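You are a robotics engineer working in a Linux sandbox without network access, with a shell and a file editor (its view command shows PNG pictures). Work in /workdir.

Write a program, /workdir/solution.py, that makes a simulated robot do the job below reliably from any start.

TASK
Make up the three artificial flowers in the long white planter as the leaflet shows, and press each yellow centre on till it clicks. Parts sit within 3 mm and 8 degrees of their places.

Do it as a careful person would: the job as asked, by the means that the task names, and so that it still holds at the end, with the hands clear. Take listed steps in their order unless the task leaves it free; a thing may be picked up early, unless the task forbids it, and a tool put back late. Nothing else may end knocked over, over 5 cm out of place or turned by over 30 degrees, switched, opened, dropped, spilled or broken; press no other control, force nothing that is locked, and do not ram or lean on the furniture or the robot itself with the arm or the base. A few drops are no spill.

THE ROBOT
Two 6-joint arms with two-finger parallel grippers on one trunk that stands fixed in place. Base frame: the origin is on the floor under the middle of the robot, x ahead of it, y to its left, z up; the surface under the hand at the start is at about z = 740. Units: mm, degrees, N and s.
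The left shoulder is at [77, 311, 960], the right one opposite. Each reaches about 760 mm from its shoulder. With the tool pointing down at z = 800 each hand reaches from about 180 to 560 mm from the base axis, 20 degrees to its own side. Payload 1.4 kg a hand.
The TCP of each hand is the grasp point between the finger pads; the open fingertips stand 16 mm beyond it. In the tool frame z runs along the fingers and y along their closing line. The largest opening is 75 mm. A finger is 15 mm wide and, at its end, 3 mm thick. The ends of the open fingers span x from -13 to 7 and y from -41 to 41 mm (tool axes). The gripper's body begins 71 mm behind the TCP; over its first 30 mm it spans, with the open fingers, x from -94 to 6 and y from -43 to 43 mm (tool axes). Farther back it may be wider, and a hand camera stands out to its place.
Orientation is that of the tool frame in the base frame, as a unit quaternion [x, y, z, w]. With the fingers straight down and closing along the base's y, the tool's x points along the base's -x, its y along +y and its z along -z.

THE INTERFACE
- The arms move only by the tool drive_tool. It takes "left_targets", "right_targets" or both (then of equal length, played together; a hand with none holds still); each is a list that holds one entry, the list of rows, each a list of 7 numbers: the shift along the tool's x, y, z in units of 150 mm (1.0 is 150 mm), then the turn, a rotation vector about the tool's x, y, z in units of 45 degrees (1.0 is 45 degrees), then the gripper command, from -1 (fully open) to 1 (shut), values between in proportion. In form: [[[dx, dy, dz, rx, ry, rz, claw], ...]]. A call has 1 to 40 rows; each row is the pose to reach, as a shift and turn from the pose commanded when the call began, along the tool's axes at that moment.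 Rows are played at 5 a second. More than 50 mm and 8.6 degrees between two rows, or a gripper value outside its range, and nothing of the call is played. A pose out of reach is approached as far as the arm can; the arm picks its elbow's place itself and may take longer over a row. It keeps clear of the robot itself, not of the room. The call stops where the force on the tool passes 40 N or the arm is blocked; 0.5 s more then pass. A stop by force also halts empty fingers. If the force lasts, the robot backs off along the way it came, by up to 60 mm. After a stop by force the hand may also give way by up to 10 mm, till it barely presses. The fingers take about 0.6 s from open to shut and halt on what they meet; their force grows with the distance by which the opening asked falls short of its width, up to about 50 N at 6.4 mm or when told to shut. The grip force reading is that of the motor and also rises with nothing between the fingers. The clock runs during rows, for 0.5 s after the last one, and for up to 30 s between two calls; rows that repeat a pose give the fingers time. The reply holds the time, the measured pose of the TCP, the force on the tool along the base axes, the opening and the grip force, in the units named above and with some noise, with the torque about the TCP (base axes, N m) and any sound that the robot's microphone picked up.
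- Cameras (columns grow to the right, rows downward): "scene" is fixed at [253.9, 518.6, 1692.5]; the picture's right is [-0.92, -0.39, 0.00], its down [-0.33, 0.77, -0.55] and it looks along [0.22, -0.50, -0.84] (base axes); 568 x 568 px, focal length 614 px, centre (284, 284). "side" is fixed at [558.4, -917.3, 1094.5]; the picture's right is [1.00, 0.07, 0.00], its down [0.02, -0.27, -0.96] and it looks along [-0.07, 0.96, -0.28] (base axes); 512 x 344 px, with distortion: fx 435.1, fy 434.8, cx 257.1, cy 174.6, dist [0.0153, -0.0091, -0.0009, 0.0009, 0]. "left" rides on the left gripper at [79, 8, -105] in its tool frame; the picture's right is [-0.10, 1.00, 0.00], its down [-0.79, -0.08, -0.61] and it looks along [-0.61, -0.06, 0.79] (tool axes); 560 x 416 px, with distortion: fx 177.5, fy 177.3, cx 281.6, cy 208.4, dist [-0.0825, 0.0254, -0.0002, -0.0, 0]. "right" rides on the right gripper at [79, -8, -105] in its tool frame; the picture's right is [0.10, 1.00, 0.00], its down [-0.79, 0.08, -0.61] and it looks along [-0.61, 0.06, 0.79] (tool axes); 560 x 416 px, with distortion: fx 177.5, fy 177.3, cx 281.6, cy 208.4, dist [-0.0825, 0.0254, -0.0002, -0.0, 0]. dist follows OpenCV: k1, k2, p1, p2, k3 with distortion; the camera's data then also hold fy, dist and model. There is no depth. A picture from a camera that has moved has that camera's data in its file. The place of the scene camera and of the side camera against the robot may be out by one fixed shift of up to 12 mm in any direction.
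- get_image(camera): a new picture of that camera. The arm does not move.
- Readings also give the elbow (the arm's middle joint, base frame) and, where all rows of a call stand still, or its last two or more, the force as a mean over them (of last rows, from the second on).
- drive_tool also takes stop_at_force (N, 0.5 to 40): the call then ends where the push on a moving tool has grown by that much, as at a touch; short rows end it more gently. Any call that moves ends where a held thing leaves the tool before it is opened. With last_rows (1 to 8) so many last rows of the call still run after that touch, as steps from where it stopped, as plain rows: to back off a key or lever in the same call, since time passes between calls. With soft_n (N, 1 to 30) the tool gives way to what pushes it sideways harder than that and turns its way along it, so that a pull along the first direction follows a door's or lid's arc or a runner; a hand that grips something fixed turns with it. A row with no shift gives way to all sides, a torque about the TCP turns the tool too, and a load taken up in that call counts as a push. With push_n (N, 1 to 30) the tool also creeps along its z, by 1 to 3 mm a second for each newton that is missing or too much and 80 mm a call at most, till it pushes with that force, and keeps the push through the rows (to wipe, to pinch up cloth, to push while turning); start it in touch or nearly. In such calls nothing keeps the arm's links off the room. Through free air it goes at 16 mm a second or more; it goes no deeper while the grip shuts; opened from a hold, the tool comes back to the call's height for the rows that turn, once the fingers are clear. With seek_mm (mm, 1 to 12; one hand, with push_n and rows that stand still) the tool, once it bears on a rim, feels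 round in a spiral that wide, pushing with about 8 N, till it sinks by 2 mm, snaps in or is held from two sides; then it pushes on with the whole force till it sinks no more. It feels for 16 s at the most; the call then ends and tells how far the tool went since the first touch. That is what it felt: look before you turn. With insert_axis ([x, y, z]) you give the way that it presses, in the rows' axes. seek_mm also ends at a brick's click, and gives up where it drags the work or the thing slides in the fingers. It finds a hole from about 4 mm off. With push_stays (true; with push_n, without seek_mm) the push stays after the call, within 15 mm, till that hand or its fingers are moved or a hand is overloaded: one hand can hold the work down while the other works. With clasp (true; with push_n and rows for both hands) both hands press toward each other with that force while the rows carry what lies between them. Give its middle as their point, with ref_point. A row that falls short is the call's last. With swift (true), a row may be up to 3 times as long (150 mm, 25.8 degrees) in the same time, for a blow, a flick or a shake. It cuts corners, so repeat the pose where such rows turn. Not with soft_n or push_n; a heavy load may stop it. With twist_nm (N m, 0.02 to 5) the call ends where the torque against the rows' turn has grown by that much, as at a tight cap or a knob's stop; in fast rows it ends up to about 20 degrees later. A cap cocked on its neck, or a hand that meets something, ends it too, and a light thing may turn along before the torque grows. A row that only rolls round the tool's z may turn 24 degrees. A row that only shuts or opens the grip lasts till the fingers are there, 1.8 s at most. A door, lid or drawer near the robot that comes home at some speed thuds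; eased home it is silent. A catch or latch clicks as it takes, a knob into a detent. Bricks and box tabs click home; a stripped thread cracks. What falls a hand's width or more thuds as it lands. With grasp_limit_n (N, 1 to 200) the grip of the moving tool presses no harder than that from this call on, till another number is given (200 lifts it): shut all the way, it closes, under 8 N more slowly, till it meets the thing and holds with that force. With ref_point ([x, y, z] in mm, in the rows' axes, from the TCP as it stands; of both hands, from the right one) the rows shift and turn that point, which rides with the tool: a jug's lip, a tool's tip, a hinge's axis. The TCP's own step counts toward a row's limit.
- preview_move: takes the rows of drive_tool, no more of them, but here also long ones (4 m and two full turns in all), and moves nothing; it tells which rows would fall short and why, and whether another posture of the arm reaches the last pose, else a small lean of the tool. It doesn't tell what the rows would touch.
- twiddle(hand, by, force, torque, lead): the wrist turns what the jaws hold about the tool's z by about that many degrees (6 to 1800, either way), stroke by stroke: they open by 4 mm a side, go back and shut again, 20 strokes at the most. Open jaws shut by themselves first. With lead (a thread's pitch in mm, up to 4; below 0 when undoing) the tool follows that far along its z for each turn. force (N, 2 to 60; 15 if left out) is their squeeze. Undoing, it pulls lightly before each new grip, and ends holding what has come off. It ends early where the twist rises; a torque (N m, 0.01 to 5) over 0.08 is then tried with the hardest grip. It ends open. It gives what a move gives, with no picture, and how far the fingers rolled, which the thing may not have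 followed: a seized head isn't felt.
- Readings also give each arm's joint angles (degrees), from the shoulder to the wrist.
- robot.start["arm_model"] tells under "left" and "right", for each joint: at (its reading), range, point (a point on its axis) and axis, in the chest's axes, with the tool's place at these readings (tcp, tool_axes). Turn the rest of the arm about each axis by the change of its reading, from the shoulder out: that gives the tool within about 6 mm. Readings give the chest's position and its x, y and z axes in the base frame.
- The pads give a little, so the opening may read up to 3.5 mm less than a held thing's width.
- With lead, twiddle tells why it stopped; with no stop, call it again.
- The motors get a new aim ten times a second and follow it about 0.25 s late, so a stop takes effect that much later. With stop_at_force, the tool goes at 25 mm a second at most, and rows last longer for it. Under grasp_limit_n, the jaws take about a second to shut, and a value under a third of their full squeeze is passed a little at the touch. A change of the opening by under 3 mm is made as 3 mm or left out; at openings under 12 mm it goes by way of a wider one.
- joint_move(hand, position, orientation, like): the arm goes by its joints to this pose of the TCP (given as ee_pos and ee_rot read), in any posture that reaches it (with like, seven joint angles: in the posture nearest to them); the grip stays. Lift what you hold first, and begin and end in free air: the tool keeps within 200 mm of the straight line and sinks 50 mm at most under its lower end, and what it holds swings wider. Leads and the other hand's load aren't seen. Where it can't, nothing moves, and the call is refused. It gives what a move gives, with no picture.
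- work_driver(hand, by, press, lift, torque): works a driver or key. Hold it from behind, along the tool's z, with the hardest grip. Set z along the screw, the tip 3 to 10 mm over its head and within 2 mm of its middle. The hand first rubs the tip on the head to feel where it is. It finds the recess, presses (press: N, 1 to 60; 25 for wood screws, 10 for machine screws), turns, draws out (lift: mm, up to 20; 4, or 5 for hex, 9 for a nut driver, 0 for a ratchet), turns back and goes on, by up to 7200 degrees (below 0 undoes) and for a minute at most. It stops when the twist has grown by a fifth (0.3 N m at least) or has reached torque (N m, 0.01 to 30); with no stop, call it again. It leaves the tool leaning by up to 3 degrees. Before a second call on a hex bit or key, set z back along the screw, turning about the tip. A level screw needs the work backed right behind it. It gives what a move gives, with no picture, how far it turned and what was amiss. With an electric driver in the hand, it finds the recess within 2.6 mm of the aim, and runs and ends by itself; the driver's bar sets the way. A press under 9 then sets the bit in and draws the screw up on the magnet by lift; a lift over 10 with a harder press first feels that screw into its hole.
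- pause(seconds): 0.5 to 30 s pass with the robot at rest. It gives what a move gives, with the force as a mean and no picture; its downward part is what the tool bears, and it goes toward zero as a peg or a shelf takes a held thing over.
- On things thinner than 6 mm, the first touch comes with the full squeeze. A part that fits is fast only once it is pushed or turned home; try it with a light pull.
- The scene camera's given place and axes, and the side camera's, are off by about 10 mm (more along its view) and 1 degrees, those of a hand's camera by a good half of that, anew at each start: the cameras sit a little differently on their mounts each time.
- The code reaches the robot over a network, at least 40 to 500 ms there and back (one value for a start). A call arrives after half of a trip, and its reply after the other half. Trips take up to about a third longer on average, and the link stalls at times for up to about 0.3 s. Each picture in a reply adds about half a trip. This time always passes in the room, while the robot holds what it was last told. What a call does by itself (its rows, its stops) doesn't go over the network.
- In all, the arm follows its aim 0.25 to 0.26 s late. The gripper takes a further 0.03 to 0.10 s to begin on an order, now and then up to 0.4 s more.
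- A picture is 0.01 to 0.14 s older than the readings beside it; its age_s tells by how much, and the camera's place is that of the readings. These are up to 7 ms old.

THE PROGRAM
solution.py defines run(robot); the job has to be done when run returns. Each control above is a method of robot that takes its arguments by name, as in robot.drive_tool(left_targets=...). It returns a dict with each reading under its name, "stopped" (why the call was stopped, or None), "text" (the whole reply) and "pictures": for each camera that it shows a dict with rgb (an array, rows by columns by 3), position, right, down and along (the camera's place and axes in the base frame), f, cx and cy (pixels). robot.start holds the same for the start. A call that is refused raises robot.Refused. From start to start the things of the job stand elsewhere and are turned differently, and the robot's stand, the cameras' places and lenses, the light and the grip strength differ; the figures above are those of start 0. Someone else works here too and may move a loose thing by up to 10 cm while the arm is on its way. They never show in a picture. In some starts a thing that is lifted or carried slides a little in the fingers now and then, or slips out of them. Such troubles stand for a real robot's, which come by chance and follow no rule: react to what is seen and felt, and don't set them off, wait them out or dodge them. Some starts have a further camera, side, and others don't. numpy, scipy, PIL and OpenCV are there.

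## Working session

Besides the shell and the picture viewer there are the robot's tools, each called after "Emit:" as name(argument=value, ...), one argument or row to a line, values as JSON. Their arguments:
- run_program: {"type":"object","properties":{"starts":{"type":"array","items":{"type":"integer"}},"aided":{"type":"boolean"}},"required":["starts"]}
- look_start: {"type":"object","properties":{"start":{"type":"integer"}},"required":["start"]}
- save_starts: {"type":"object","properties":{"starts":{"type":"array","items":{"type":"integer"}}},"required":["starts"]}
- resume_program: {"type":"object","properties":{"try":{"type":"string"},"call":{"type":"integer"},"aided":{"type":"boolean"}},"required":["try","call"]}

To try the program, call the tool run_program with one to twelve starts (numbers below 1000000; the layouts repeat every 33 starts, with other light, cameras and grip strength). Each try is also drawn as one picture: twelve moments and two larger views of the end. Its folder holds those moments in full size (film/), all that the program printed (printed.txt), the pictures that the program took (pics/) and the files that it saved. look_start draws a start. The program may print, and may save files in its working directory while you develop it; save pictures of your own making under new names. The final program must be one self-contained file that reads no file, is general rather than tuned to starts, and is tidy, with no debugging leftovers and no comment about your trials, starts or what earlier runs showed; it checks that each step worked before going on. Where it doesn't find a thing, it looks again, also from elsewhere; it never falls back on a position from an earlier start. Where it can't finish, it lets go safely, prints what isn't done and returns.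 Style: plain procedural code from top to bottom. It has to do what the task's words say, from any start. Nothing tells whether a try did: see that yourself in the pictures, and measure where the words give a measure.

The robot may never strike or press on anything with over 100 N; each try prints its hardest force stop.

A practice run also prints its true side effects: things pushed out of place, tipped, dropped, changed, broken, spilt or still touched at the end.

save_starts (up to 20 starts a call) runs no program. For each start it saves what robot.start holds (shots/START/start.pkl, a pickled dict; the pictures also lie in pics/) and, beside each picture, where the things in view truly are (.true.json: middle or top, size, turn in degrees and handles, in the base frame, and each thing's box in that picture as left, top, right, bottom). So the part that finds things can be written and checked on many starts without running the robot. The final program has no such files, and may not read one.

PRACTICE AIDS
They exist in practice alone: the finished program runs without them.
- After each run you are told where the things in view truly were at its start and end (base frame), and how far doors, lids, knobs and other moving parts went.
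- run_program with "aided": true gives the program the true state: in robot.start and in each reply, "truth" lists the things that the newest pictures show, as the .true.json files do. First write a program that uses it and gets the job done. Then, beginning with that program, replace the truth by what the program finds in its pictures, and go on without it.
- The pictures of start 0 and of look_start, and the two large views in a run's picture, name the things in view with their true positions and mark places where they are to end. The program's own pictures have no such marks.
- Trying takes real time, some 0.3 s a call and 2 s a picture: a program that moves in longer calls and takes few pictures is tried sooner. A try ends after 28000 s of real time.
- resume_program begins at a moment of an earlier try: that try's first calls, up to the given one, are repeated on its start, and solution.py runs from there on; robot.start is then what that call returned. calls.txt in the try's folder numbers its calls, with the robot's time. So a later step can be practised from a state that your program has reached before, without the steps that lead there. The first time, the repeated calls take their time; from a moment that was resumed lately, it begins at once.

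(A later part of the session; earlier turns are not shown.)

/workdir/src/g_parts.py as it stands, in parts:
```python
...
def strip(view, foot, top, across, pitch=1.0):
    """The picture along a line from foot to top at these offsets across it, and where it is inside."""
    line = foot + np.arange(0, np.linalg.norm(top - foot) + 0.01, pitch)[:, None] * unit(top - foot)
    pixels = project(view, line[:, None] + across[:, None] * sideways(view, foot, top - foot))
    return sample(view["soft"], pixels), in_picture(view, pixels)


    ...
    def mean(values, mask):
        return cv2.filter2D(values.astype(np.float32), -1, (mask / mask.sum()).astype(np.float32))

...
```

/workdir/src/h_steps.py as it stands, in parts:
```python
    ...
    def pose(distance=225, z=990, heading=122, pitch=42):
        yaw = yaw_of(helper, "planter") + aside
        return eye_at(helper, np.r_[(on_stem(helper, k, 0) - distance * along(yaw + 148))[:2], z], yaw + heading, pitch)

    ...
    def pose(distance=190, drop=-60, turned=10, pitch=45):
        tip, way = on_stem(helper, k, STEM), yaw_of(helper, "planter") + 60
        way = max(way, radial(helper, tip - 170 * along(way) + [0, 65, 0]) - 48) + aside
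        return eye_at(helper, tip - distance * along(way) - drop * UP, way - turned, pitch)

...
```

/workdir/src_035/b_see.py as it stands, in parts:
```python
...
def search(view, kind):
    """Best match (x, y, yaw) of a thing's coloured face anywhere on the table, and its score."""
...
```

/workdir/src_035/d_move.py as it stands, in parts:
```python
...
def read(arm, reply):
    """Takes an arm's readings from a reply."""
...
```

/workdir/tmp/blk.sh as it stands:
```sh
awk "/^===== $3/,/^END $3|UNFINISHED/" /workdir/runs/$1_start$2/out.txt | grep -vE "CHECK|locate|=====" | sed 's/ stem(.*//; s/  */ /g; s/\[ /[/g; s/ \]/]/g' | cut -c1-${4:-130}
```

Emit:
run_program(
  starts=[150,153,146,136,154,155,157,158,160,161],
  aided=true,
)

```text
start 150: the program ran to its end; ended at 1238 s after 794 calls; force stops 0; side effects: none; picture: runs/038_start150/film.png
truly, at the start (base frame, mm): flower planter middle [540.0, -60.0, 770.0], turned -81.0 degrees; flower stem middle [628.0, 358.0, 819.0], turned 102.0 degrees; leaf collar middle [559.0, 344.0, 772.0], turned 12.0 degrees; large petal ring middle [581.0, -313.0, 756.0], turned 89.0 degrees; small petal ring middle [494.0, -382.0, 757.0], turned 89.0 degrees; flower stem middle [642.0, 290.0, 819.0], turned 102.0 degrees; leaf collar middle [573.0, 275.0, 772.0], turned 12.0 degrees; large petal ring middle [579.0, -383.0, 756.0], turned 89.0 degrees; small petal ring middle [497.0, -242.0, 757.0], turned 89.0 degrees; flower stem middle [656.0, 221.0, 819.0], turned 102.0 degrees; leaf collar middle [587.0, 207.0, 772.0], turned 12.0 degrees; large petal ring middle [582.0, -243.0, 756.0], turned 89.0 degrees; small petal ring middle [496.0, -312.0, 757.0], turned 89.0 degrees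; flower centre middle [492.0, 330.0, 770.0], turned 102.0 degrees; flower centre middle [507.0, 262.0, 770.0], turned 102.0 degrees; flower centre middle [521.0, 193.0, 770.0], turned 102.0 degrees
truly, at the end (base frame, mm): flower planter middle [540.0, -60.0, 770.0], turned -81.0 degrees; flower stem middle [530.0, 9.0, 829.0], turned 65.0 degrees; leaf collar middle [530.0, 9.0, 839.0], turned 9.0 degrees; large petal ring middle [529.0, 10.0, 887.0], turned 124.0 degrees; small petal ring middle [551.0, -129.0, 897.0], turned 158.0 degrees; flower stem middle [540.0, -59.0, 849.0], turned 68.0 degrees; leaf collar middle [541.0, -59.0, 859.0], turned -45.0 degrees; large petal ring middle [540.0, -59.0, 907.0], turned 123.0 degrees; small petal ring middle [540.0, -59.0, 917.0], turned 96.0 degrees; flower stem middle [551.0, -129.0, 829.0], turned 70.0 degrees; leaf collar middle [551.0, -129.0, 839.0], turned 9.0 degrees; large petal ring middle [550.0, -129.0, 887.0], turned 124.0 degrees; small petal ring middle [529.0, 9.0, 897.0], turned 154.0 degrees; flower centre middle [530.0, 9.0, 906.0], turned 55.0 degrees; flower centre middle [540.0, -59.0, 926.0], turned 66.0 degrees; flower centre middle [551.0, -129.0, 906.0], turned 50.0 degrees

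start 153: the program ran to its end; ended at 874 s after 670 calls; force stops 0; side effects: none; picture: runs/038_start153/film.png
truly, at the start (base frame, mm): flower planter middle [523.0, -65.0, 770.0], turned -88.0 degrees; flower stem middle [614.0, 359.0, 819.0], turned 95.0 degrees; leaf collar middle [545.0, 352.0, 772.0], turned 5.0 degrees; large petal ring middle [585.0, -309.0, 756.0], turned 90.0 degrees; small petal ring middle [500.0, -380.0, 757.0], turned 90.0 degrees; flower stem middle [620.0, 289.0, 819.0], turned 95.0 degrees; leaf collar middle [551.0, 283.0, 772.0], turned 5.0 degrees; large petal ring middle [585.0, -379.0, 756.0], turned 90.0 degrees; small petal ring middle [500.0, -240.0, 757.0], turned 90.0 degrees; flower stem middle [626.0, 219.0, 819.0], turned 95.0 degrees; leaf collar middle [557.0, 213.0, 772.0], turned 5.0 degrees; large petal ring middle [585.0, -239.0, 756.0], turned 90.0 degrees; small petal ring middle [500.0, -310.0, 757.0], turned 90.0 degrees; flower centre middle [477.0, 347.0, 770.0], turned 95.0 degrees; flower centre middle [483.0, 277.0, 770.0], turned 95.0 degrees; flower centre middle [489.0, 207.0, 770.0], turned 95.0 degrees
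truly, at the end (base frame, mm): flower planter middle [523.0, -65.0, 770.0], turned -88.0 degrees; flower stem middle [521.0, 5.0, 829.0], turned 55.0 degrees; leaf collar middle [521.0, 5.0, 839.0], turned 3.0 degrees; large petal ring middle [520.0, 5.0, 887.0], turned 118.0 degrees; small petal ring middle [525.0, -136.0, 897.0], turned 149.0 degrees; flower stem middle [523.0, -65.0, 849.0], turned 62.0 degrees; leaf collar middle [523.0, -65.0, 859.0], turned -53.0 degrees; large petal ring middle [523.0, -65.0, 907.0], turned 118.0 degrees; small petal ring middle [523.0, -65.0, 917.0], turned 92.0 degrees; flower stem middle [525.0, -136.0, 829.0], turned 61.0 degrees; leaf collar middle [525.0, -135.0, 839.0], turned 3.0 degrees; large petal ring middle [525.0, -135.0, 887.0], turned 118.0 degrees; small petal ring middle [521.0, 5.0, 897.0], turned 152.0 degrees; flower centre middle [466.0, 341.0, 771.0], turned 120.0 degrees; flower centre middle [476.0, 275.0, 770.0], turned 97.0 degrees; flower centre middle [525.0, -136.0, 906.0], turned 48.0 degrees

start 146: the program ran to its end; ended at 1043 s after 722 calls; force stops 0; side effects: none; picture: runs/038_start146/film.png
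truly, at the start (base frame, mm): flower planter middle [544.0, -54.0, 770.0], turned -91.0 degrees; flower stem middle [661.0, 371.0, 819.0], turned 80.0 degrees; leaf collar middle [592.0, 383.0, 772.0], turned -10.0 degrees; large petal ring middle [557.0, -324.0, 756.0], turned 111.0 degrees; small petal ring middle [503.0, -421.0, 757.0], turned 111.0 degrees; flower stem middle [649.0, 302.0, 819.0], turned 80.0 degrees; leaf collar middle [580.0, 314.0, 772.0], turned -10.0 degrees; large petal ring middle [582.0, -389.0, 756.0], turned 111.0 degrees; small petal ring middle [453.0, -290.0, 757.0], turned 111.0 degrees; flower stem middle [636.0, 233.0, 819.0], turned 80.0 degrees; leaf collar middle [567.0, 245.0, 772.0], turned -10.0 degrees; large petal ring middle [532.0, -259.0, 756.0], turned 111.0 degrees; small petal ring middle [478.0, -355.0, 757.0], turned 111.0 degrees; flower centre middle [525.0, 395.0, 770.0], turned 80.0 degrees; flower centre middle [513.0, 326.0, 770.0], turned 80.0 degrees; flower centre middle [501.0, 258.0, 770.0], turned 80.0 degrees
truly, at the end (base frame, mm): flower planter middle [543.0, -54.0, 770.0], turned -91.0 degrees; flower stem middle [544.0, 16.0, 829.0], turned 46.0 degrees; leaf collar middle [544.0, 15.0, 839.0], turned -1.0 degrees; large petal ring middle [544.0, 16.0, 887.0], turned 166.0 degrees; small petal ring middle [543.0, -123.0, 897.0], turned 148.0 degrees; flower stem middle [544.0, -57.0, 850.0], turned 43.0 degrees; leaf collar middle [544.0, -57.0, 859.0], turned -55.0 degrees; large petal ring middle [543.0, -60.0, 907.0], turned 166.0 degrees; small petal ring middle [544.0, -61.0, 917.0], turned 150.0 degrees; flower stem middle [543.0, -124.0, 829.0], turned 44.0 degrees; leaf collar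 middle [543.0, -124.0, 839.0], turned -1.0 degrees; large petal ring middle [542.0, -123.0, 887.0], turned 167.0 degrees; small petal ring middle [544.0, 16.0, 897.0], turned 148.0 degrees; flower centre middle [545.0, 16.0, 906.0], turned 60.0 degrees; flower centre middle [509.0, 319.0, 771.0], turned 86.0 degrees; flower centre middle [543.0, -124.0, 906.0], turned 49.0 degrees

start 136: the program ran to its end; ended at 893 s after 635 calls; force stops 0; side effects: none; picture: runs/038_start136/film.png
truly, at the start (base frame, mm): flower planter middle [531.0, -31.0, 770.0], turned -93.0 degrees; flower stem middle [611.0, 378.0, 819.0], turned 94.0 degrees; leaf collar middle [541.0, 373.0, 772.0], turned 4.0 degrees; large petal ring middle [585.0, -309.0, 756.0], turned 90.0 degrees; small petal ring middle [500.0, -380.0, 757.0], turned 90.0 degrees; flower stem middle [616.0, 308.0, 819.0], turned 94.0 degrees; leaf collar middle [546.0, 303.0, 772.0], turned 4.0 degrees; large petal ring middle [585.0, -379.0, 756.0], turned 90.0 degrees; small petal ring middle [500.0, -240.0, 757.0], turned 90.0 degrees; flower stem middle [621.0, 238.0, 819.0], turned 94.0 degrees; leaf collar middle [551.0, 233.0, 772.0], turned 4.0 degrees; large petal ring middle [585.0, -239.0, 756.0], turned 90.0 degrees; small petal ring middle [500.0, -310.0, 757.0], turned 90.0 degrees; flower centre middle [473.0, 368.0, 770.0], turned 94.0 degrees; flower centre middle [478.0, 299.0, 770.0], turned 94.0 degrees; flower centre middle [483.0, 229.0, 770.0], turned 94.0 degrees
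truly, at the end (base frame, mm): flower planter middle [532.0, -32.0, 770.0], turned -93.0 degrees; flower stem middle [535.0, 38.0, 829.0], turned 52.0 degrees; leaf collar middle [535.0, 38.0, 839.0], turned -1.0 degrees; large petal ring middle [535.0, 39.0, 887.0], turned 113.0 degrees; small petal ring middle [528.0, -102.0, 897.0], turned 147.0 degrees; flower stem middle [531.0, -32.0, 849.0], turned 58.0 degrees; leaf collar middle [532.0, -32.0, 859.0], turned -57.0 degrees; large petal ring middle [531.0, -31.0, 907.0], turned 112.0 degrees; small petal ring middle [492.0, -240.0, 759.0], turned 85.0 degrees; flower stem middle [528.0, -102.0, 829.0], turned 57.0 degrees; leaf collar middle [528.0, -101.0, 839.0], turned -2.0 degrees; large petal ring middle [528.0, -101.0, 887.0], turned 112.0 degrees; small petal ring middle [535.0, 38.0, 897.0], turned 145.0 degrees; flower centre middle [473.0, 368.0, 770.0], turned 94.0 degrees; flower centre middle [478.0, 298.0, 770.0], turned 94.0 degrees; stem board middle [556.0, 304.0, 755.0], turned -86.0 degrees

start 154: the program ran to its end; ended at 884 s after 704 calls; force stops 0; side effects: none; picture: runs/038_start154/film.png
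truly, at the start (base frame, mm): flower planter middle [525.0, -56.0, 770.0], turned -89.0 degrees; flower stem middle [613.0, 399.0, 819.0], turned 96.0 degrees; leaf collar middle [544.0, 392.0, 772.0], turned 5.0 degrees; large petal ring middle [563.0, -321.0, 756.0], turned 92.0 degrees; small petal ring middle [480.0, -394.0, 757.0], turned 92.0 degrees; flower stem middle [620.0, 329.0, 819.0], turned 96.0 degrees; leaf collar middle [550.0, 322.0, 772.0], turned 5.0 degrees; large petal ring middle [565.0, -391.0, 756.0], turned 92.0 degrees; small petal ring middle [476.0, -255.0, 757.0], turned 92.0 degrees; flower stem middle [627.0, 259.0, 819.0], turned 96.0 degrees; leaf collar middle [557.0, 252.0, 772.0], turned 5.0 degrees; large petal ring middle [561.0, -251.0, 756.0], turned 92.0 degrees; small petal ring middle [478.0, -325.0, 757.0], turned 92.0 degrees; flower centre middle [476.0, 385.0, 770.0], turned 96.0 degrees; flower centre middle [483.0, 316.0, 770.0], turned 96.0 degrees; flower centre middle [489.0, 246.0, 770.0], turned 96.0 degrees
truly, at the end (base frame, mm): flower planter middle [525.0, -56.0, 770.0], turned -89.0 degrees; flower stem middle [524.0, 14.0, 829.0], turned 55.0 degrees; leaf collar middle [524.0, 14.0, 839.0], turned 1.0 degrees; large petal ring middle [523.0, 14.0, 887.0], turned 116.0 degrees; small petal ring middle [526.0, -125.0, 897.0], turned 150.0 degrees; flower stem middle [525.0, -56.0, 849.0], turned 58.0 degrees; leaf collar middle [525.0, -56.0, 859.0], turned -54.0 degrees; large petal ring middle [525.0, -55.0, 907.0], turned 115.0 degrees; small petal ring middle [525.0, -56.0, 917.0], turned 89.0 degrees; flower stem middle [526.0, -125.0, 829.0], turned 61.0 degrees; leaf collar middle [526.0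, -125.0, 839.0], turned 3.0 degrees; large petal ring middle [525.0, -125.0, 887.0], turned 116.0 degrees; small petal ring middle [524.0, 14.0, 897.0], turned 148.0 degrees; flower centre middle [524.0, 14.0, 906.0], turned 59.0 degrees; flower centre middle [525.0, -56.0, 926.0], turned 54.0 degrees; flower centre middle [526.0, -125.0, 906.0], turned 48.0 degrees

start 155: the program ran to its end; ended at 169 s after 118 calls; force stops 0; side effects: none; picture: runs/038_start155/film.png
truly, at the start (base frame, mm): flower planter middle [522.0, -36.0, 770.0], turned -92.0 degrees; flower stem middle [599.0, 347.0, 819.0], turned 100.0 degrees; leaf collar middle [530.0, 335.0, 772.0], turned 10.0 degrees; large petal ring middle [583.0, -318.0, 756.0], turned 89.0 degrees; small petal ring middle [496.0, -387.0, 757.0], turned 89.0 degrees; flower stem middle [610.0, 278.0, 819.0], turned 100.0 degrees; leaf collar middle [541.0, 266.0, 772.0], turned 10.0 degrees; large petal ring middle [581.0, -388.0, 756.0], turned 89.0 degrees; small petal ring middle [499.0, -247.0, 757.0], turned 89.0 degrees; flower stem middle [622.0, 209.0, 819.0], turned 100.0 degrees; leaf collar middle [553.0, 197.0, 772.0], turned 10.0 degrees; large petal ring middle [584.0, -248.0, 756.0], turned 89.0 degrees; small petal ring middle [498.0, -317.0, 757.0], turned 89.0 degrees; flower centre middle [463.0, 324.0, 770.0], turned 100.0 degrees; flower centre middle [474.0, 255.0, 770.0], turned 100.0 degrees; flower centre middle [486.0, 186.0, 770.0], turned 100.0 degrees
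truly, at the end (base frame, mm): flower planter middle [522.0, -36.0, 770.0], turned -92.0 degrees; flower stem middle [599.0, 347.0, 819.0], turned 100.0 degrees; leaf collar middle [530.0, 335.0, 772.0], turned 10.0 degrees; large petal ring middle [583.0, -318.0, 756.0], turned 89.0 degrees; small petal ring middle [496.0, -387.0, 757.0], turned 89.0 degrees; flower stem middle [610.0, 278.0, 819.0], turned 100.0 degrees; leaf collar middle [541.0, 266.0, 772.0], turned 10.0 degrees; large petal ring middle [581.0, -388.0, 756.0], turned 89.0 degrees; small petal ring middle [499.0, -247.0, 757.0], turned 89.0 degrees; flower stem middle [572.0, 227.0, 768.0], turned -92.0 degrees; leaf collar middle [553.0, 198.0, 772.0], turned -12.0 degrees; large petal ring middle [584.0, -248.0, 756.0], turned 89.0 degrees; small petal ring middle [498.0, -317.0, 757.0], turned 89.0 degrees; flower centre middle [463.0, 324.0, 770.0], turned 100.0 degrees; flower centre middle [474.0, 255.0, 770.0], turned 100.0 degrees; flower centre middle [486.0, 186.0, 770.0], turned 100.0 degrees

start 157: the program ran to its end; ended at 933 s after 617 calls; force stops 0; side effects: none; picture: runs/038_start157/film.png
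truly, at the start (base frame, mm): flower planter middle [545.0, -41.0, 770.0], turned -91.0 degrees; flower stem middle [634.0, 330.0, 819.0], turned 69.0 degrees; leaf collar middle [568.0, 355.0, 772.0], turned -21.0 degrees; large petal ring middle [585.0, -309.0, 756.0], turned 90.0 degrees; small petal ring middle [500.0, -380.0, 757.0], turned 90.0 degrees; flower stem middle [608.0, 265.0, 819.0], turned 69.0 degrees; leaf collar middle [543.0, 290.0, 772.0], turned -21.0 degrees; large petal ring middle [585.0, -379.0, 756.0], turned 90.0 degrees; small petal ring middle [500.0, -240.0, 757.0], turned 90.0 degrees; flower stem middle [583.0, 200.0, 819.0], turned 69.0 degrees; leaf collar middle [518.0, 225.0, 772.0], turned -21.0 degrees; large petal ring middle [585.0, -239.0, 756.0], turned 90.0 degrees; small petal ring middle [500.0, -310.0, 757.0], turned 90.0 degrees; flower centre middle [505.0, 380.0, 770.0], turned 69.0 degrees; flower centre middle [480.0, 315.0, 770.0], turned 69.0 degrees; flower centre middle [454.0, 250.0, 770.0], turned 69.0 degrees
truly, at the end (base frame, mm): flower planter middle [545.0, -41.0, 770.0], turned -91.0 degrees; flower stem middle [546.0, 29.0, 829.0], turned 42.0 degrees; leaf collar middle [546.0, 29.0, 839.0], turned -4.0 degrees; large petal ring middle [546.0, 30.0, 887.0], turned 114.0 degrees; small petal ring middle [544.0, -111.0, 897.0], turned 149.0 degrees; flower stem middle [544.0, -41.0, 849.0], turned 38.0 degrees; leaf collar middle [545.0, -41.0, 859.0], turned -56.0 degrees; large petal ring middle [544.0, -40.0, 907.0], turned 115.0 degrees; small petal ring middle [544.0, -41.0, 917.0], turned 93.0 degrees; flower stem middle [544.0, -111.0, 829.0], turned 36.0 degrees; leaf collar middle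 [544.0, -111.0, 839.0], turned -1.0 degrees; large petal ring middle [544.0, -110.0, 887.0], turned 115.0 degrees; small petal ring middle [546.0, 29.0, 897.0], turned 149.0 degrees; flower centre middle [504.0, 379.0, 770.0], turned 68.0 degrees; flower centre middle [477.0, 314.0, 770.0], turned 67.0 degrees; flower centre middle [448.0, 249.0, 771.0], turned 63.0 degrees

start 158: the program ran to its end; ended at 1017 s after 662 calls; force stops 0; side effects: none; picture: runs/038_start158/film.png
truly, at the start (base frame, mm): flower planter middle [536.0, -49.0, 770.0], turned -89.0 degrees; flower stem middle [665.0, 352.0, 819.0], turned 66.0 degrees; leaf collar middle [601.0, 381.0, 772.0], turned -24.0 degrees; large petal ring middle [568.0, -322.0, 756.0], turned 98.0 degrees; small petal ring middle [493.0, -404.0, 757.0], turned 98.0 degrees; flower stem middle [637.0, 288.0, 819.0], turned 66.0 degrees; leaf collar middle [573.0, 317.0, 772.0], turned -24.0 degrees; large petal ring middle [577.0, -392.0, 756.0], turned 98.0 degrees; small petal ring middle [475.0, -265.0, 757.0], turned 98.0 degrees; flower stem middle [608.0, 224.0, 819.0], turned 66.0 degrees; leaf collar middle [544.0, 253.0, 772.0], turned -24.0 degrees; large petal ring middle [559.0, -253.0, 756.0], turned 98.0 degrees; small petal ring middle [484.0, -334.0, 757.0], turned 98.0 degrees; flower centre middle [539.0, 409.0, 770.0], turned 66.0 degrees; flower centre middle [511.0, 345.0, 770.0], turned 66.0 degrees; flower centre middle [482.0, 281.0, 770.0], turned 66.0 degrees
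truly, at the end (base frame, mm): flower planter middle [536.0, -49.0, 770.0], turned -89.0 degrees; flower stem middle [535.0, 21.0, 829.0], turned 31.0 degrees; leaf collar middle [535.0, 21.0, 839.0], turned -2.0 degrees; large petal ring middle [535.0, 22.0, 887.0], turned 117.0 degrees; small petal ring middle [537.0, -119.0, 897.0], turned 151.0 degrees; flower stem middle [536.0, -49.0, 849.0], turned 32.0 degrees; leaf collar middle [536.0, -49.0, 859.0], turned -54.0 degrees; large petal ring middle [535.0, -49.0, 907.0], turned 167.0 degrees; small petal ring middle [535.0, -48.0, 917.0], turned 150.0 degrees; flower stem middle [537.0, -119.0, 829.0], turned 23.0 degrees; leaf collar middle [537.0, -119.0, 839.0], turned 1.0 degrees; large petal ring middle [537.0, -118.0, 887.0], turned 116.0 degrees; small petal ring middle [535.0, 21.0, 897.0], turned 147.0 degrees; flower centre middle [539.0, 408.0, 770.0], turned 63.0 degrees; flower centre middle [510.0, 344.0, 770.0], turned 66.0 degrees; flower centre middle [537.0, -119.0, 906.0], turned 50.0 degrees

start 160: the program ran to its end; ended at 894 s after 560 calls; force stops 0; side effects: none; picture: runs/038_start160/film.png
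truly, at the start (base frame, mm): flower planter middle [555.0, -44.0, 770.0], turned -79.0 degrees; flower stem middle [634.0, 362.0, 819.0], turned 99.0 degrees; leaf collar middle [565.0, 350.0, 772.0], turned 9.0 degrees; large petal ring middle [573.0, -320.0, 756.0], turned 96.0 degrees; small petal ring middle [496.0, -399.0, 757.0], turned 96.0 degrees; flower stem middle [645.0, 293.0, 819.0], turned 99.0 degrees; leaf collar middle [576.0, 281.0, 772.0], turned 9.0 degrees; large petal ring middle [580.0, -389.0, 756.0], turned 96.0 degrees; small petal ring middle [482.0, -259.0, 757.0], turned 96.0 degrees; flower stem middle [656.0, 224.0, 819.0], turned 99.0 degrees; leaf collar middle [587.0, 212.0, 772.0], turned 9.0 degrees; large petal ring middle [566.0, -250.0, 756.0], turned 96.0 degrees; small petal ring middle [489.0, -329.0, 757.0], turned 96.0 degrees; flower centre middle [498.0, 339.0, 770.0], turned 99.0 degrees; flower centre middle [509.0, 270.0, 770.0], turned 99.0 degrees; flower centre middle [520.0, 201.0, 770.0], turned 99.0 degrees
truly, at the end (base frame, mm): flower planter middle [555.0, -44.0, 770.0], turned -79.0 degrees; flower stem middle [542.0, 25.0, 829.0], turned 70.0 degrees; leaf collar middle [541.0, 25.0, 839.0], turned 12.0 degrees; large petal ring middle [541.0, 25.0, 887.0], turned 126.0 degrees; small petal ring middle [568.0, -112.0, 897.0], turned 159.0 degrees; flower stem middle [557.0, -43.0, 850.0], turned 64.0 degrees; leaf collar middle [557.0, -43.0, 859.0], turned -44.0 degrees; large petal ring middle [559.0, -42.0, 908.0], turned 177.0 degrees; small petal ring middle [575.0, -45.0, 921.0], turned 174.0 degrees; flower stem middle [568.0, -112.0, 829.0], turned 65.0 degrees; leaf collar middle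 [568.0, -112.0, 839.0], turned 12.0 degrees; large petal ring middle [568.0, -112.0, 887.0], turned 126.0 degrees; small petal ring middle [541.0, 25.0, 897.0], turned 159.0 degrees; flower centre middle [497.0, 340.0, 770.0], turned 99.0 degrees; flower centre middle [509.0, 270.0, 770.0], turned 99.0 degrees; flower centre middle [520.0, 201.0, 770.0], turned 99.0 degrees

start 161: the program ran to its end; ended at 1053 s after 750 calls; force stops 0; side effects: none; picture: runs/038_start161/film.png
truly, at the start (base frame, mm): flower planter middle [543.0, -32.0, 770.0], turned -98.0 degrees; flower stem middle [624.0, 382.0, 819.0], turned 81.0 degrees; leaf collar middle [555.0, 392.0, 772.0], turned -9.0 degrees; large petal ring middle [585.0, -309.0, 756.0], turned 90.0 degrees; small petal ring middle [500.0, -380.0, 757.0], turned 90.0 degrees; flower stem middle [613.0, 313.0, 819.0], turned 81.0 degrees; leaf collar middle [544.0, 323.0, 772.0], turned -9.0 degrees; large petal ring middle [585.0, -379.0, 756.0], turned 90.0 degrees; small petal ring middle [500.0, -240.0, 757.0], turned 90.0 degrees; flower stem middle [603.0, 244.0, 819.0], turned 81.0 degrees; leaf collar middle [534.0, 254.0, 772.0], turned -9.0 degrees; large petal ring middle [585.0, -239.0, 756.0], turned 90.0 degrees; small petal ring middle [500.0, -310.0, 757.0], turned 90.0 degrees; flower centre middle [487.0, 403.0, 770.0], turned 81.0 degrees; flower centre middle [477.0, 333.0, 770.0], turned 81.0 degrees; flower centre middle [467.0, 264.0, 770.0], turned 81.0 degrees
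truly, at the end (base frame, mm): flower planter middle [543.0, -32.0, 770.0], turned -98.0 degrees; flower stem middle [553.0, 38.0, 829.0], turned 44.0 degrees; leaf collar middle [554.0, 38.0, 839.0], turned -10.0 degrees; large petal ring middle [553.0, 39.0, 887.0], turned 107.0 degrees; small petal ring middle [533.0, -101.0, 897.0], turned 141.0 degrees; flower stem middle [543.0, -32.0, 849.0], turned 49.0 degrees; leaf collar middle [543.0, -32.0, 859.0], turned -64.0 degrees; large petal ring middle [543.0, -31.0, 907.0], turned 107.0 degrees; small petal ring middle [543.0, -32.0, 917.0], turned 82.0 degrees; flower stem middle [533.0, -101.0, 829.0], turned 49.0 degrees; leaf collar middle [533.0, -100.0, 839.0], turned -6.0 degrees; large petal ring middle [533.0, -100.0, 887.0], turned 108.0 degrees; small petal ring middle [553.0, 38.0, 897.0], turned 141.0 degrees; flower centre middle [553.0, 38.0, 906.0], turned 61.0 degrees; flower centre middle [543.0, -32.0, 926.0], turned 56.0 degrees; flower centre middle [533.0, -101.0, 906.0], turned 53.0 degrees
```

```bash
cd /workdir; cat > tmp/sum2.py <<'E'
import sys,re,glob
for d in sorted(glob.glob(f'/workdir/runs/{sys.argv[1]}_start*')):
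    out=[]; tag=''; worst=''
    for l in open(d+'/out.txt'):
        l=l.rstrip()
        if l.startswith('====='): tag=l.split()[1]
        m=re.match(r'\s+THREAD \S+ (\S+) sights (\d+)',l)
        if m and (m[1]=='None' or int(m[2])>11): out.append(f'{tag}[{m[1][:4]}/{m[2]}]')
        elif l.startswith('END'):
            t=l.split()[3]
            for n,a in re.findall(r'(\w+)\((.*?)\)',l):
                if n=='P': continue
                a=a.split(); bad=max(abs(int(x)) for x in a[:3])>2 or abs(int(a[2]))>0 or int(a[-1][1:])>1 or (len(a)>4 and abs(int(a[3][1:]))>4)
                if bad: out.append(f'{tag}:{n}({" ".join(a)})')
        elif re.search('UNFIN|PRESS False|MISS [1-9]\d|!!|Trace|Error|NOTE',l) and 'snap' not in l:
            out.append(tag+' '+re.sub(r'; the commanded pose.*one|drive_tool |stopped in |\.\d+| hand|NOTE ','',l.strip())[:90])
    print('##',d[-3:] if d[-4]=='t' else d.split('start')[1],tag,t,' | '.join(out))
E
python tmp/sum2.py 038
```

```text
## 136 S1 742.5 s0 shift s0 left planter None | S1[None/4] | S1 watch again S1 7 | S1[None/8] | S1 watch again S1 -7 | S1[None/12] | S1 UNFINISHED S1 a small ring doesn't go on its stem
## 146 Y1 912.0 s0 shift s0 left planter None | s0 shift s0 left planter 22 | S1:st(1 -3 1 t3) | S1:co(1 -3 0 y0 t3) | S1:la(0 -6 0 y0 t3) | S1:sm(1 -7 0 y1 t3) | Y2 grasp failed Y2 | Y1 grasp failed Y1 | Y1 grasp failed Y1 | Y1 grasp failed Y1 | Y1 grasp failed Y1 | Y1 UNFINISHED Y1 a centre can't be taken from its peg
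## 150 Y1 1230.7 s0 shift s0 left planter None | s0 shift s0 left planter 23 | s1:st(3 -2 1 t3) | C0[20.5/14] | S2:sm(0 0 0 y-5 t0) | Y2 grasp failed Y2 | Y2:sm(0 0 0 y-5 t0) | Y1 grasp failed Y1
## 153 Y2 760.7 L0:st(0 -1 1 t1) | L0:la(-2 -1 0 y0 t2) | Y0 shift Y0 left planter None | Y2 grasp failed Y2 | Y2 grasp failed Y2 | Y2 !! 644 row 4 (left): the held thing left the tool | Y2 grasp failed Y2 | Y2 grasp failed Y2 | Y2 UNFINISHED Y2 a centre can't be taken from its peg
## 154 Y1 878.8 
## 155 s0 878.8 s0 shift s0 left planter 59 | s0 shift s0 left planter None | s0[None/4] | s0[None/8] | s0[None/12] | s0 UNFINISHED s0 a stem doesn't go into its hole
## 157 Y0 801.9 s0 shift s0 left planter 21 | Y0 grasp failed Y0 | Y0 grasp failed Y0 | Y0 grasp failed Y0 | Y0 grasp failed Y0 | Y0 UNFINISHED Y0 a centre can't be taken from its peg
## 158 Y2 901.1 Y2 grasp failed Y2 | Y2 grasp failed Y2 | Y2 grasp failed Y2 | Y2 grasp failed Y2 | Y2 UNFINISHED Y2 a centre can't be taken from its peg
## 160 S1 840.8 s0 shift s0 left planter 21 | S1 !! 555 row 9 (right): the held thing left the tool | S1 UNFINISHED S1 a small ring has slipped out of the fingers
## 161 Y1 1046.5 Y0 grasp failed Y0 | Y0 shift Y0 left planter None/workdir/tmp/sum2.py:15: SyntaxWarning: invalid escape sequence '\d'
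  elif re.search('UNFIN|PRESS False|MISS [1-9]\d|!!|Trace|Error|NOTE',l) and 'snap' not in l:
```

```bash
cd /workdir; sed -i "s/re.search('UNFIN/re.search(r'UNFIN/" tmp/sum2.py; for s in 146 150 153 154 157 158 161; do echo "# $s"; awk '/===== Y0/,0' runs/038_start$s/out.txt | grep -E "=====|LEVEL|claw 0|lift 25.0.*w (1[01]|[0-9])\." | sed 's/ stem([^)]*)//g; s/  */ /g; s/\[ /[/g; s/ \]/]/g' | awk '/=====/{printf "%s\n",$2;next} /LEVEL/{l=$0;n++;next} /claw/{print n,l,$0;n=0}' | cut -c1-140; done
```

```text
# 146
Y0
2  LEVEL [0.1 -1. 0.1] [-0. -0.2 1.] match 3.0  claw 0 10.7 (500 258 770 y80 t0) -> (500 257 771 y80 t2)
Y2
1  LEVEL [0.7 0.6 0.9] [-0. -0.1 1.5] match 2.9  claw 0 0.0 (524 395 770 y80 t0) -> (524 396 770 y81 t0)
1  LEVEL [-0.8 0.4 -1.1] [-0.1 -0.7 1.2] match 3.0  claw 0 10.9 (524 396 770 y81 t0) -> (525 397 771 y80 t1)
Y1
1  LEVEL [0.8 -0.5 0.8] [-0. -0.3 1.2] match 3.0  claw 0 0.0 (512 327 770 y80 t0) -> (511 326 771 y85 t5)
4  LEVEL [-4.7 -4. -4.7] [-0.1 -3.2 2.] match 2.8  claw 0 10.7 (511 326 771 y85 t5) -> (511 323 771 y86 t5)
3  LEVEL [1. -0.2 -0.9] [-0.2 -2.8 1.8] match 2.6  claw 0 0.0 (509 321 771 y87 t5) -> (509 321 771 y87 t5)
3  LEVEL [-0.3 -0.8 -1.] [-0.1 -1.5 2.] match 2.8  claw 0 10.7 (509 321 771 y87 t5) -> (509 320 771 y87 t5)
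# 150
Y0
1  LEVEL [-0.5 -0.1 -0.6] [-0. -0.5 0.8] match 1.9  claw 0 10.7 (520 193 770 y102 t0) -> (520 193 771 y102 t1)
Y2
1  LEVEL [0.5 -0.6 -0.9] [0. 0.5 1.2] match 2.1  claw 0 0.0 (492 331 770 y102 t0) -> (491 330 770 y100 t0)
2  LEVEL [0.4 0.3 -0.3] [-0. -0.5 1.] match 2.0  claw 0 10.7 (491 330 770 y100 t0) -> (491 330 771 y100 t0)
Y1
3  LEVEL [2.2 -0.8 0.7] [0. 0.3 1.] match 2.0  claw 0 0.0 (506 261 770 y102 t0) -> (507 261 770 y112 t0)
2  LEVEL [0.4 0.3 0.2] [-0.1 -1.8 1.5] match 2.1  claw 0 10.7 (507 261 770 y112 t0) -> (506 262 771 y112 t1)
# 153
Y0
1  LEVEL [-1.3 1.8 -0.1] [-0.1 -1.7 0.] match 4.4  claw 0 10.7 (488 207 770 y95 t0) -> (488 208 771 y95 t3)
Y2
1  LEVEL [0.3 1.1 1.] [-0.1 -1.3 -0.5] match 4.4  claw 0 0.0 (476 347 770 y95 t0) -> (476 346 771 y105 t6)
3  LEVEL [-0.1 0.5 -0.3] [-0.1 -3.6 0.] match 4.1  claw 0 10.7 (476 346 771 y105 t6) -> (477 346 771 y105 t5)
2  LEVEL [-0.9 1.2 -0.2] [-0.1 -3.2 0.] match 4.4  claw 0 9.9 (477 346 771 y117 t4) -> (477 346 771 y116 t5)
4  LEVEL [0.6 -1.3 1.2] [-0.1 -3.1 0.] match 4.3  claw 0 0.0 (468 344 771 y119 t5) -> (466 341 771 y120 t5)
# 154
Y0
1  LEVEL [-1. 0.5 -0.6] [-0. -0.9 0.5] match 2.7  claw 0 10.8 (489 246 770 y96 t0) -> (489 247 771 y96 t0)
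Y2
1  LEVEL [-0.6 0.9 -0.8] [0. 0.1 0.5] match 2.5  claw 0 10.8 (476 386 770 y95 t0) -> (476 387 771 y96 t3)
Y1
1  LEVEL [0.2 2. -0.7] [-0.1 -2.2 0.8] match 2.7  claw 0 10.8 (483 316 770 y95 t0) -> (483 318 771 y95 t4)
# 157
Y0
2  LEVEL [1.2 0.8 0.8] [-0.1 -0.7 0.2] match 2.1  claw 0 0.0 (455 250 770 y69 t0) -> (453 250 771 y74 t5)
4  LEVEL [-0. -0.4 0.1] [-0.1 -3.2 0.] match 2.0  claw 0 10.6 (453 250 771 y74 t5) -> (453 249 771 y74 t5)
1  LEVEL [-0.7 2.2 -0.2] [-0.2 -2.7 -0.2] match 1.9  claw 0 0.0 (452 247 771 y74 t5) -> (451 250 771 y64 t4)
2  LEVEL [-1.5 -1.2 -0.7] [-0.1 -1.9 0.] match 2.2  claw 0 10.6 (451 250 771 y64 t4) -> (450 249 771 y63 t4)
# 158
Y0
1  LEVEL [-1.5 0.2 0.1] [-0. -0. -0.2] match 3.5  claw 0 10.8 (482 280 770 y66 t0) -> (482 280 771 y66 t0)
Y2
4  LEVEL [0.2 0.3 -0.2] [0.2 1.9 0.8] match 3.4  claw 0 0.0 (539 407 770 y66 t0) -> (539 408 770 y66 t0)
1  LEVEL [1.7 -0.5 1.] [0.1 1.2 0.5] match 3.4  claw 0 0.0 (539 408 770 y66 t0) -> (538 407 771 y69 t6)
1  LEVEL [-0.5 -0.9 -0.] [0.1 1.4 0.5] match 3.8  claw 0 0.0 (539 409 770 y69 t0) -> (539 408 770 y78 t0)
1  LEVEL [0.4 -1.3 0.3] [0.2 1.9 0.8] match 3.6  claw 0 0.0 (539 408 770 y78 t0) -> (539 408 770 y63 t0)
# 161
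Y0
2  LEVEL [0.3 1.5 1.1] [-0.1 -1.7 0.8] match 3.7  claw 0 0.0 (466 264 770 y82 t0) -> (466 264 770 y84 t0)
1  LEVEL [0.1 0.2 0.2] [0.1 1.1 0.8] match 3.4  claw 0 10.8 (466 264 770 y84 t0) -> (466 264 771 y84 t0)
Y2
3  LEVEL [0.3 0.1 -1.] [0. 0.1 1.5] match 3.3  claw 0 10.8 (487 403 770 y81 t0) -> (487 403 771 y81 t1)
Y1
1  LEVEL [0.9 1. 0.1] [-0.1 -0.7 0.5] match 3.7  claw 0 10.8 (477 334 770 y81 t0) -> (477 335 771 y81 t2)
```

```bash
cd /workdir; echo 146; bash tmp/blk.sh 038 146 S1 110; echo 150;  bash tmp/blk.sh 038 150 s1 | tail -7; echo 160; bash tmp/blk.sh 038 160 S1 110; echo 136; bash tmp/blk.sh 038 136 S1 | head -7; echo 155; grep -E "locate|NOTE|mount" runs/038_start155/out.txt | head -16 | sed 's/  */ /g'
```

```text
146
 LEVEL [-0.7 -0.5 -0.7] [0. 0. 0.] match 0.0
 claw 0 37.4 (451 -289 757 y111 t0)
 lift 25.0 [4.7 -0.2 28.7] w 37.4 (456 -289 787 y111 t2)
 1 miss [-5.9 0.5] h 17.5 twist [-1.4 2.6 0.2] stems 0.87 0.93 match 0.73 neck 10.0 3.90 side -3.0 -1.1 roll 1
 2 miss [-0.7 -0.1] h 14.9 twist [-1.5 1.3 -0.5] stems 0.88 0.91 match 0.65 neck 10.0 1.00 roll -3.1 -0.9 spin
 3 miss [-0. 0.1] h 14.7 twist [-1.4 1.2 -0.5] stems 0.87 0.91 match 0.74 neck 10.0 1.00 roll 0.7 -0.3 spin 0.
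 aligned 14.659866972340524
 dip 24.7 [-1.4 0.1 -25.9] (542 -54 920 y149 t2)
 THREAD S1 11.22961582559833 sights 3
 claw 52 52.3 (542 -54 920 y149 t2)
 lift 25.0 [1.6 1.5 21.8] w 52.3 (544 -61 917 y150 t3)
 CONFIRM 401 50 True
END S1 t 765.0 st(1 -3 1 t3) co(1 -3 0 y0 t3) la(0 -6 0 y0 t3) sm(1 -7 0 y1 t3) P(543 -54 y-91)
150
 aligned 5.369654797154567
 dip 17.4 [-0.4 0.4 -15.4] (542 -62 865 y68 t3)
 THREAD s1 9.993922523966262 sights 6
 lift -10.5 [-0.7 -0.6 -9.9] w 5.2 (542 -62 855 y68 t3)
 claw 25 25.2 (542 -62 855 y68 t3) -> (543 -62 850 y68 t3)
 CONFIRM 511 100 True
END s1 t 179.4 st(3 -2 1 t3) P(540 -60 y-81)
160
 LEVEL [-1.1 -0.9 -1.] [0. 0. 0.] match 0.0
 claw 0 37.3 (481 -260 757 y96 t0)
 lift 25.0 [2.7 0.4 26.2] w 37.3 (484 -260 784 y95 t4)
 !! 555 drive_tool stopped in row 9 (right hand): the held thing left the tool; the commanded pose is now the 
UNFINISHED S1 a small ring has slipped out of the fingers
136
 LEVEL [-2. -0.6 -1.7] [0. 0. 0.] match 0.0
 LEVEL [-0.5 1.2 -0.] [0. 0. 0.] match 0.0
 claw 0 36.1 (499 -240 757 y90 t0)
 lift 25.0 [2.2 -0.2 25.8] w 33.8 (502 -239 782 y93 t14)
 1 NOT SEEN stems 0.82 0.92 match 0.46 neck 12.0 1.94 side 2.9 -2.9 (538 -24 943 y88 t21)
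 dip -6.0 [-0.1 0.1 3.6] (539 -24 946 y88 t21)
 2 NOT SEEN stems 0.77 0.93 match 0.43 neck 11.8 2.17 (539 -24 946 y88 t21)
155
mount [-0.9 -2.5 8. -0.2 0. 0.4]
 locate left planter True 0.99 [561.7 -36.6 -89. ] [ 0. -0. -0. -0. 0. -0.]
 locate left stem board True 0.82 [555. 280.1 12.8] [ 0. 0.3 0.3 0.2 -0. 0. ]
mount [-2.1 5.2 4.6 -0.3 0. 0.2]
 locate right planter True 0.99 [534.5 -33. -89.4] [ 0. -0. -0. -0. 0. -0.]
 locate right ring board True 0.79 [ 544.9 -318.4 0.6] [-0. 0.3 0.3 0.3 -0.2 0.1]
 locate left stem board True 0.87 [548.5 268. 10.3] [-0.1 0.4 0.2 0.2 0.1 -0.1]
 locate left planter True 0.51 [ 521.8 -100.3 -90.2] [-0. 0.2 0.1 0.1 0. -0. ]
 NOTE shift s0 left planter 59.18229072663909
 locate left planter False 0.51 [ 521.8 -100.3 -90.2] [-0. 0.2 0.1 0.1 0. -0. ]
 NOTE shift s0 left planter None
 locate left planter True 0.64 [526.7 -94.8 -92.9] [ 0.2 -0.4 -0.2 -0.1 -0.3 -0. ]
 locate left planter True 0.54 [519.5 -96.3 -92.7] [-0.1 0.3 0.1 0.1 0. -0.1]
 locate right planter True 0.97 [527.6 -35.9 -90.5] [ 0. 0.1 -0.1 -0. -0.1 0.1]
 locate left planter True 0.44 [ 518.5 -101.8 -92.7] [-0.1 0.2 0.2 0.1 0. -0. ]
 locate right planter True 0.96 [528.8 -36.1 -90.8] [ 0. -0. -0. 0. -0.1 0.1]
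```

```bash
cd /workdir/tmp; cat > t84.py <<'E'
import glob,re,sys,numpy as np
R=[]
for f in sorted(glob.glob('/workdir/runs/03[68]_start*/out.txt')):
    for b in open(f).read().split('===== ')[1:]:
        tag=b[:2]
        if tag[0]!=sys.argv[1]: continue
        k=int(tag[1]); seat={'S':897,'L':887}[tag[0]]+20*(k==1)
        th=re.findall(r'THREAD \S+ (\S+)',b); m=re.search(r'claw (52|64.4) \S+ \((\S+) (\S+) (\S+) ',b.split('THREAD')[-1]) if th else None
        lv=re.findall(r'LEVEL \[(.*?)\]',b); w=re.search(r'lift 25.0 \[.*?\] w (\S+) \(\S+ \S+ \S+ y(\S+) t(\S+)\)',b); t1=re.search(r' 1 (miss|NOT).* t(\d+)\)',b)
        if m and th[-1]!='None': R.append((float(th[-1]),int(m[4])-seat))
        if lv and w: print(f[23:26],tag,' '.join(lv[-1].split()),'w',w[1],'t',w[3],t1 and t1[2],end=' | ')
    if '038' in f: print()
R=np.array(R); print(R.mean(0),R.std(0),(R.sum(1)).mean(),R.sum(1).std(),np.sort(R[:,1]),np.sort(R[:,0]).round(0))
E
python t84.py S; python t84.py L; awk '/===== S1/,0' ../runs/038_start160/out.txt | cut -c1-150 | sed 's/  */ /g'; sed -n 550,556p ../runs/038_start160/calls.txt; ls ../runs/038_start155/*loc* ../runs/038_start146/*loc*
```

```text
136 S0 -1. -0. -2.5 w 37.4 t 1 2 | 136 S2 0.2 0.1 0.7 w 37.0 t 2 3 | 136 S1 -0.5 1.2 -0. w 33.8 t 14 0 | 
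146 S0 -0.7 1.4 0.1 w 37.2 t 1 5 | 146 S2 -0.6 -0.2 0.1 w 37.2 t 1 2 | 146 S1 -0.7 -0.5 -0.7 w 37.4 t 2 3 | 
150 S0 0.1 -0.7 -0.4 w 37.4 t 0 2 | 150 S2 -1.6 -0.3 -0.3 w 38.0 t 3 4 | 150 S1 0.2 -0.6 0.7 w 37.3 t 1 2 | 
153 S0 -0.2 1.1 -0.5 w 37.6 t 2 2 | 153 S2 -0.9 0.4 0.2 w 37.4 t 0 2 | 153 S1 0.6 -0.8 0.4 w 37.2 t 0 2 | 
154 S0 -0.1 0.3 -0.4 w 37.2 t 1 2 | 154 S2 -0.5 1.2 -0.3 w 37.4 t 1 3 | 154 S1 -0.1 0.4 0.4 w 37.2 t 1 3 | 

157 S0 -1. -0.4 -0.6 w 37.5 t 1 2 | 157 S2 2.7 1.9 2.9 w 37.0 t 0 2 | 157 S1 -1.2 0.1 -0.5 w 37.5 t 1 2 | 
158 S0 0.8 0.7 0.5 w 37.1 t 1 2 | 158 S2 -0.3 1.1 -0.8 w 37.8 t 3 4 | 158 S1 -0.8 -0.2 -0.7 w 37.4 t 0 5 | 
160 S0 -1.3 1. -0.9 w 37.5 t 1 3 | 160 S2 -0.2 0.1 0.6 w 37.0 t 1 2 | 160 S1 -1.1 -0.9 -1. w 37.3 t 4 None | 
161 S0 1.1 -1.4 -0.3 w 37.1 t 1 3 | 161 S2 -1.7 -1.3 0. w 37.1 t 1 3 | 161 S1 0.7 -0.1 0.3 w 37.1 t 0 3 | 
[9.44085556 6.39215686] [1.71625991 1.82658399] 15.833012424841545 1.4792136438235637 [ 3.  3.  3.  3.  4.  4.  4.  4.  5.  5.  5.  5.  5.  5.  6.  6.  6.  6.
  6.  6.  6.  6.  6.  6.  6.  6.  6.  6.  6.  7.  7.  7.  7.  7.  7.  7.
  7.  8.  8.  8.  8.  8.  8.  8.  9.  9.  9.  9. 10. 10. 10.] [ 6.  6.  7.  7.  7.  7.  7.  7.  7.  8.  8.  8.  8.  8.  8.  8.  9.  9.
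  9.  9.  9.  9.  9.  9.  9.  9. 10. 10. 10. 10. 10. 10. 10. 10. 11. 11.
 11. 11. 11. 11. 11. 11. 11. 12. 12. 12. 12. 12. 12. 12. 12.]
136 L0 0.7 -0.6 0.4 w 56.2 t 0 2 | 136 L2 -0.7 0.6 -0.7 w 56.2 t 0 2 | 136 L1 -0.9 -0. -0.2 w 56.2 t 0 2 | 
146 L0 0. -1.1 0.3 w 56.3 t 0 2 | 146 L2 0.2 -0.5 -0.8 w 56.3 t 0 2 | 146 L1 2.3 1. -0.5 w 56.3 t 0 1 | 
150 L0 -0.4 -1.1 -0.4 w 56.2 t 0 3 | 150 L2 -0.1 -0.1 0.2 w 56.2 t 0 2 | 150 L1 1.3 -0.6 2.5 w 56.2 t 0 2 | 
153 L0 0.7 -0. 0.6 w 56.3 t 0 3 | 153 L2 -0.5 -0.8 -0. w 56.3 t 0 2 | 153 L1 0.5 -0.8 1. w 56.3 t 0 2 | 
154 L0 0.1 0.1 0.4 w 56.0 t 0 2 | 154 L2 -0.7 0.6 -0.6 w 56.2 t 0 2 | 154 L1 0.9 -1.1 0.9 w 56.2 t 0 2 | 

157 L0 0.3 -0.8 0.4 w 56.0 t 0 2 | 157 L2 -0.6 -0.5 0.1 w 56.0 t 0 2 | 157 L1 -0.3 0.7 -0.1 w 56.0 t 0 1 | 
158 L0 -0.4 0.1 0.8 w 56.3 t 0 2 | 158 L2 1.5 -1. 0.9 w 56.3 t 0 2 | 158 L1 -0.9 0.5 0.7 w 53.9 t 1 2 | 
160 L0 0.9 -0.9 1. w 56.2 t 0 2 | 160 L2 -0.1 -1.1 0.7 w 56.2 t 0 2 | 160 L1 -1.1 -0.8 -1.2 w 56.4 t 1 2 | 
161 L0 0.5 0.5 0.4 w 56.2 t 0 2 | 161 L2 0.7 -0.3 -0.5 w 56.2 t 0 2 | 161 L1 0.4 -1.5 0. w 56.2 t 0 2 | 
[12.87735817  3.5       ] [2.12619401 2.53676668] 16.3773581723845 2.5150740791199397 [ 1.  1.  1.  1.  1.  1.  1.  1.  1.  1.  1.  1.  1.  2.  2.  2.  2.  2.
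  2.  2.  3.  3.  3.  3.  3.  3.  3.  3.  4.  4.  4.  4.  4.  4.  4.  4.
  4.  4.  5.  5.  5.  5.  5.  5.  5.  5.  5.  5.  5.  5.  7.  7.  7. 17.] [ 5. 10. 10. 10. 10. 11. 11. 11. 11. 11. 11. 11. 11. 11. 12. 12. 12. 12.
 12. 12. 12. 12. 12. 12. 13. 13. 13. 13. 13. 13. 13. 13. 13. 13. 14. 14.
 14. 14. 14. 14. 14. 14. 14. 15. 15. 15. 15. 15. 16. 16. 16. 16. 17. 18.]
===== S1 call 535 t 840.8
CHECKPOINT S1 call 535 t 840.8
 locate left planter True 0.88 [553.9 -45.9 -78.1] [-0.1 -0.1 0. 0.1 0.1 -0.2]
 locate right ring board True 1.00 [ 542.3 -330.4 5. ] [ 0. -0.2 -0.1 0.2 0.2 -0.3]
 locate right ring board True 0.84 [ 543.1 -330.4 4.7] [ 0. -0. 0. -0. 0.1 -0. ]
 LEVEL [-1.1 -0.9 -1. ] [0. 0. 0.] match 0.0
 claw 0 37.3 (481 -260 757 y96 t0) stem(568 -112 829 y65 t0) -> (481 -261 758 y95 t4) stem(568 -112 829 y65 t0)
 lift 25.0 [ 2.7 0.4 26.2] w 37.3 (484 -260 784 y95 t4) stem(568 -112 829 y65 t0)
 locate right planter True 0.93 [570.8 -42.6 -79.2] [ 0.1 0.1 0. -0.3 0.3 -0.3]
 !! 555 drive_tool stopped in row 9 (right hand): the held thing left the tool; the commanded pose is now the measured one None
UNFINISHED S1 a small ring has slipped out of the fingers
CHECKPOINT end call 560 t 894.0
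550 873.1 s drive_tool
551 873.5 s get_image
552 874.1 s get_image
553 879.4 s drive_tool
554 879.8 s get_image
555 883.3 s drive_tool
556 884.5 s joint_move
../runs/038_start146/s0_loc6.pkl
../runs/038_start155/s0_loc11.pkl
../runs/038_start155/s0_loc13.pkl
../runs/038_start155/s0_loc7.pkl
```

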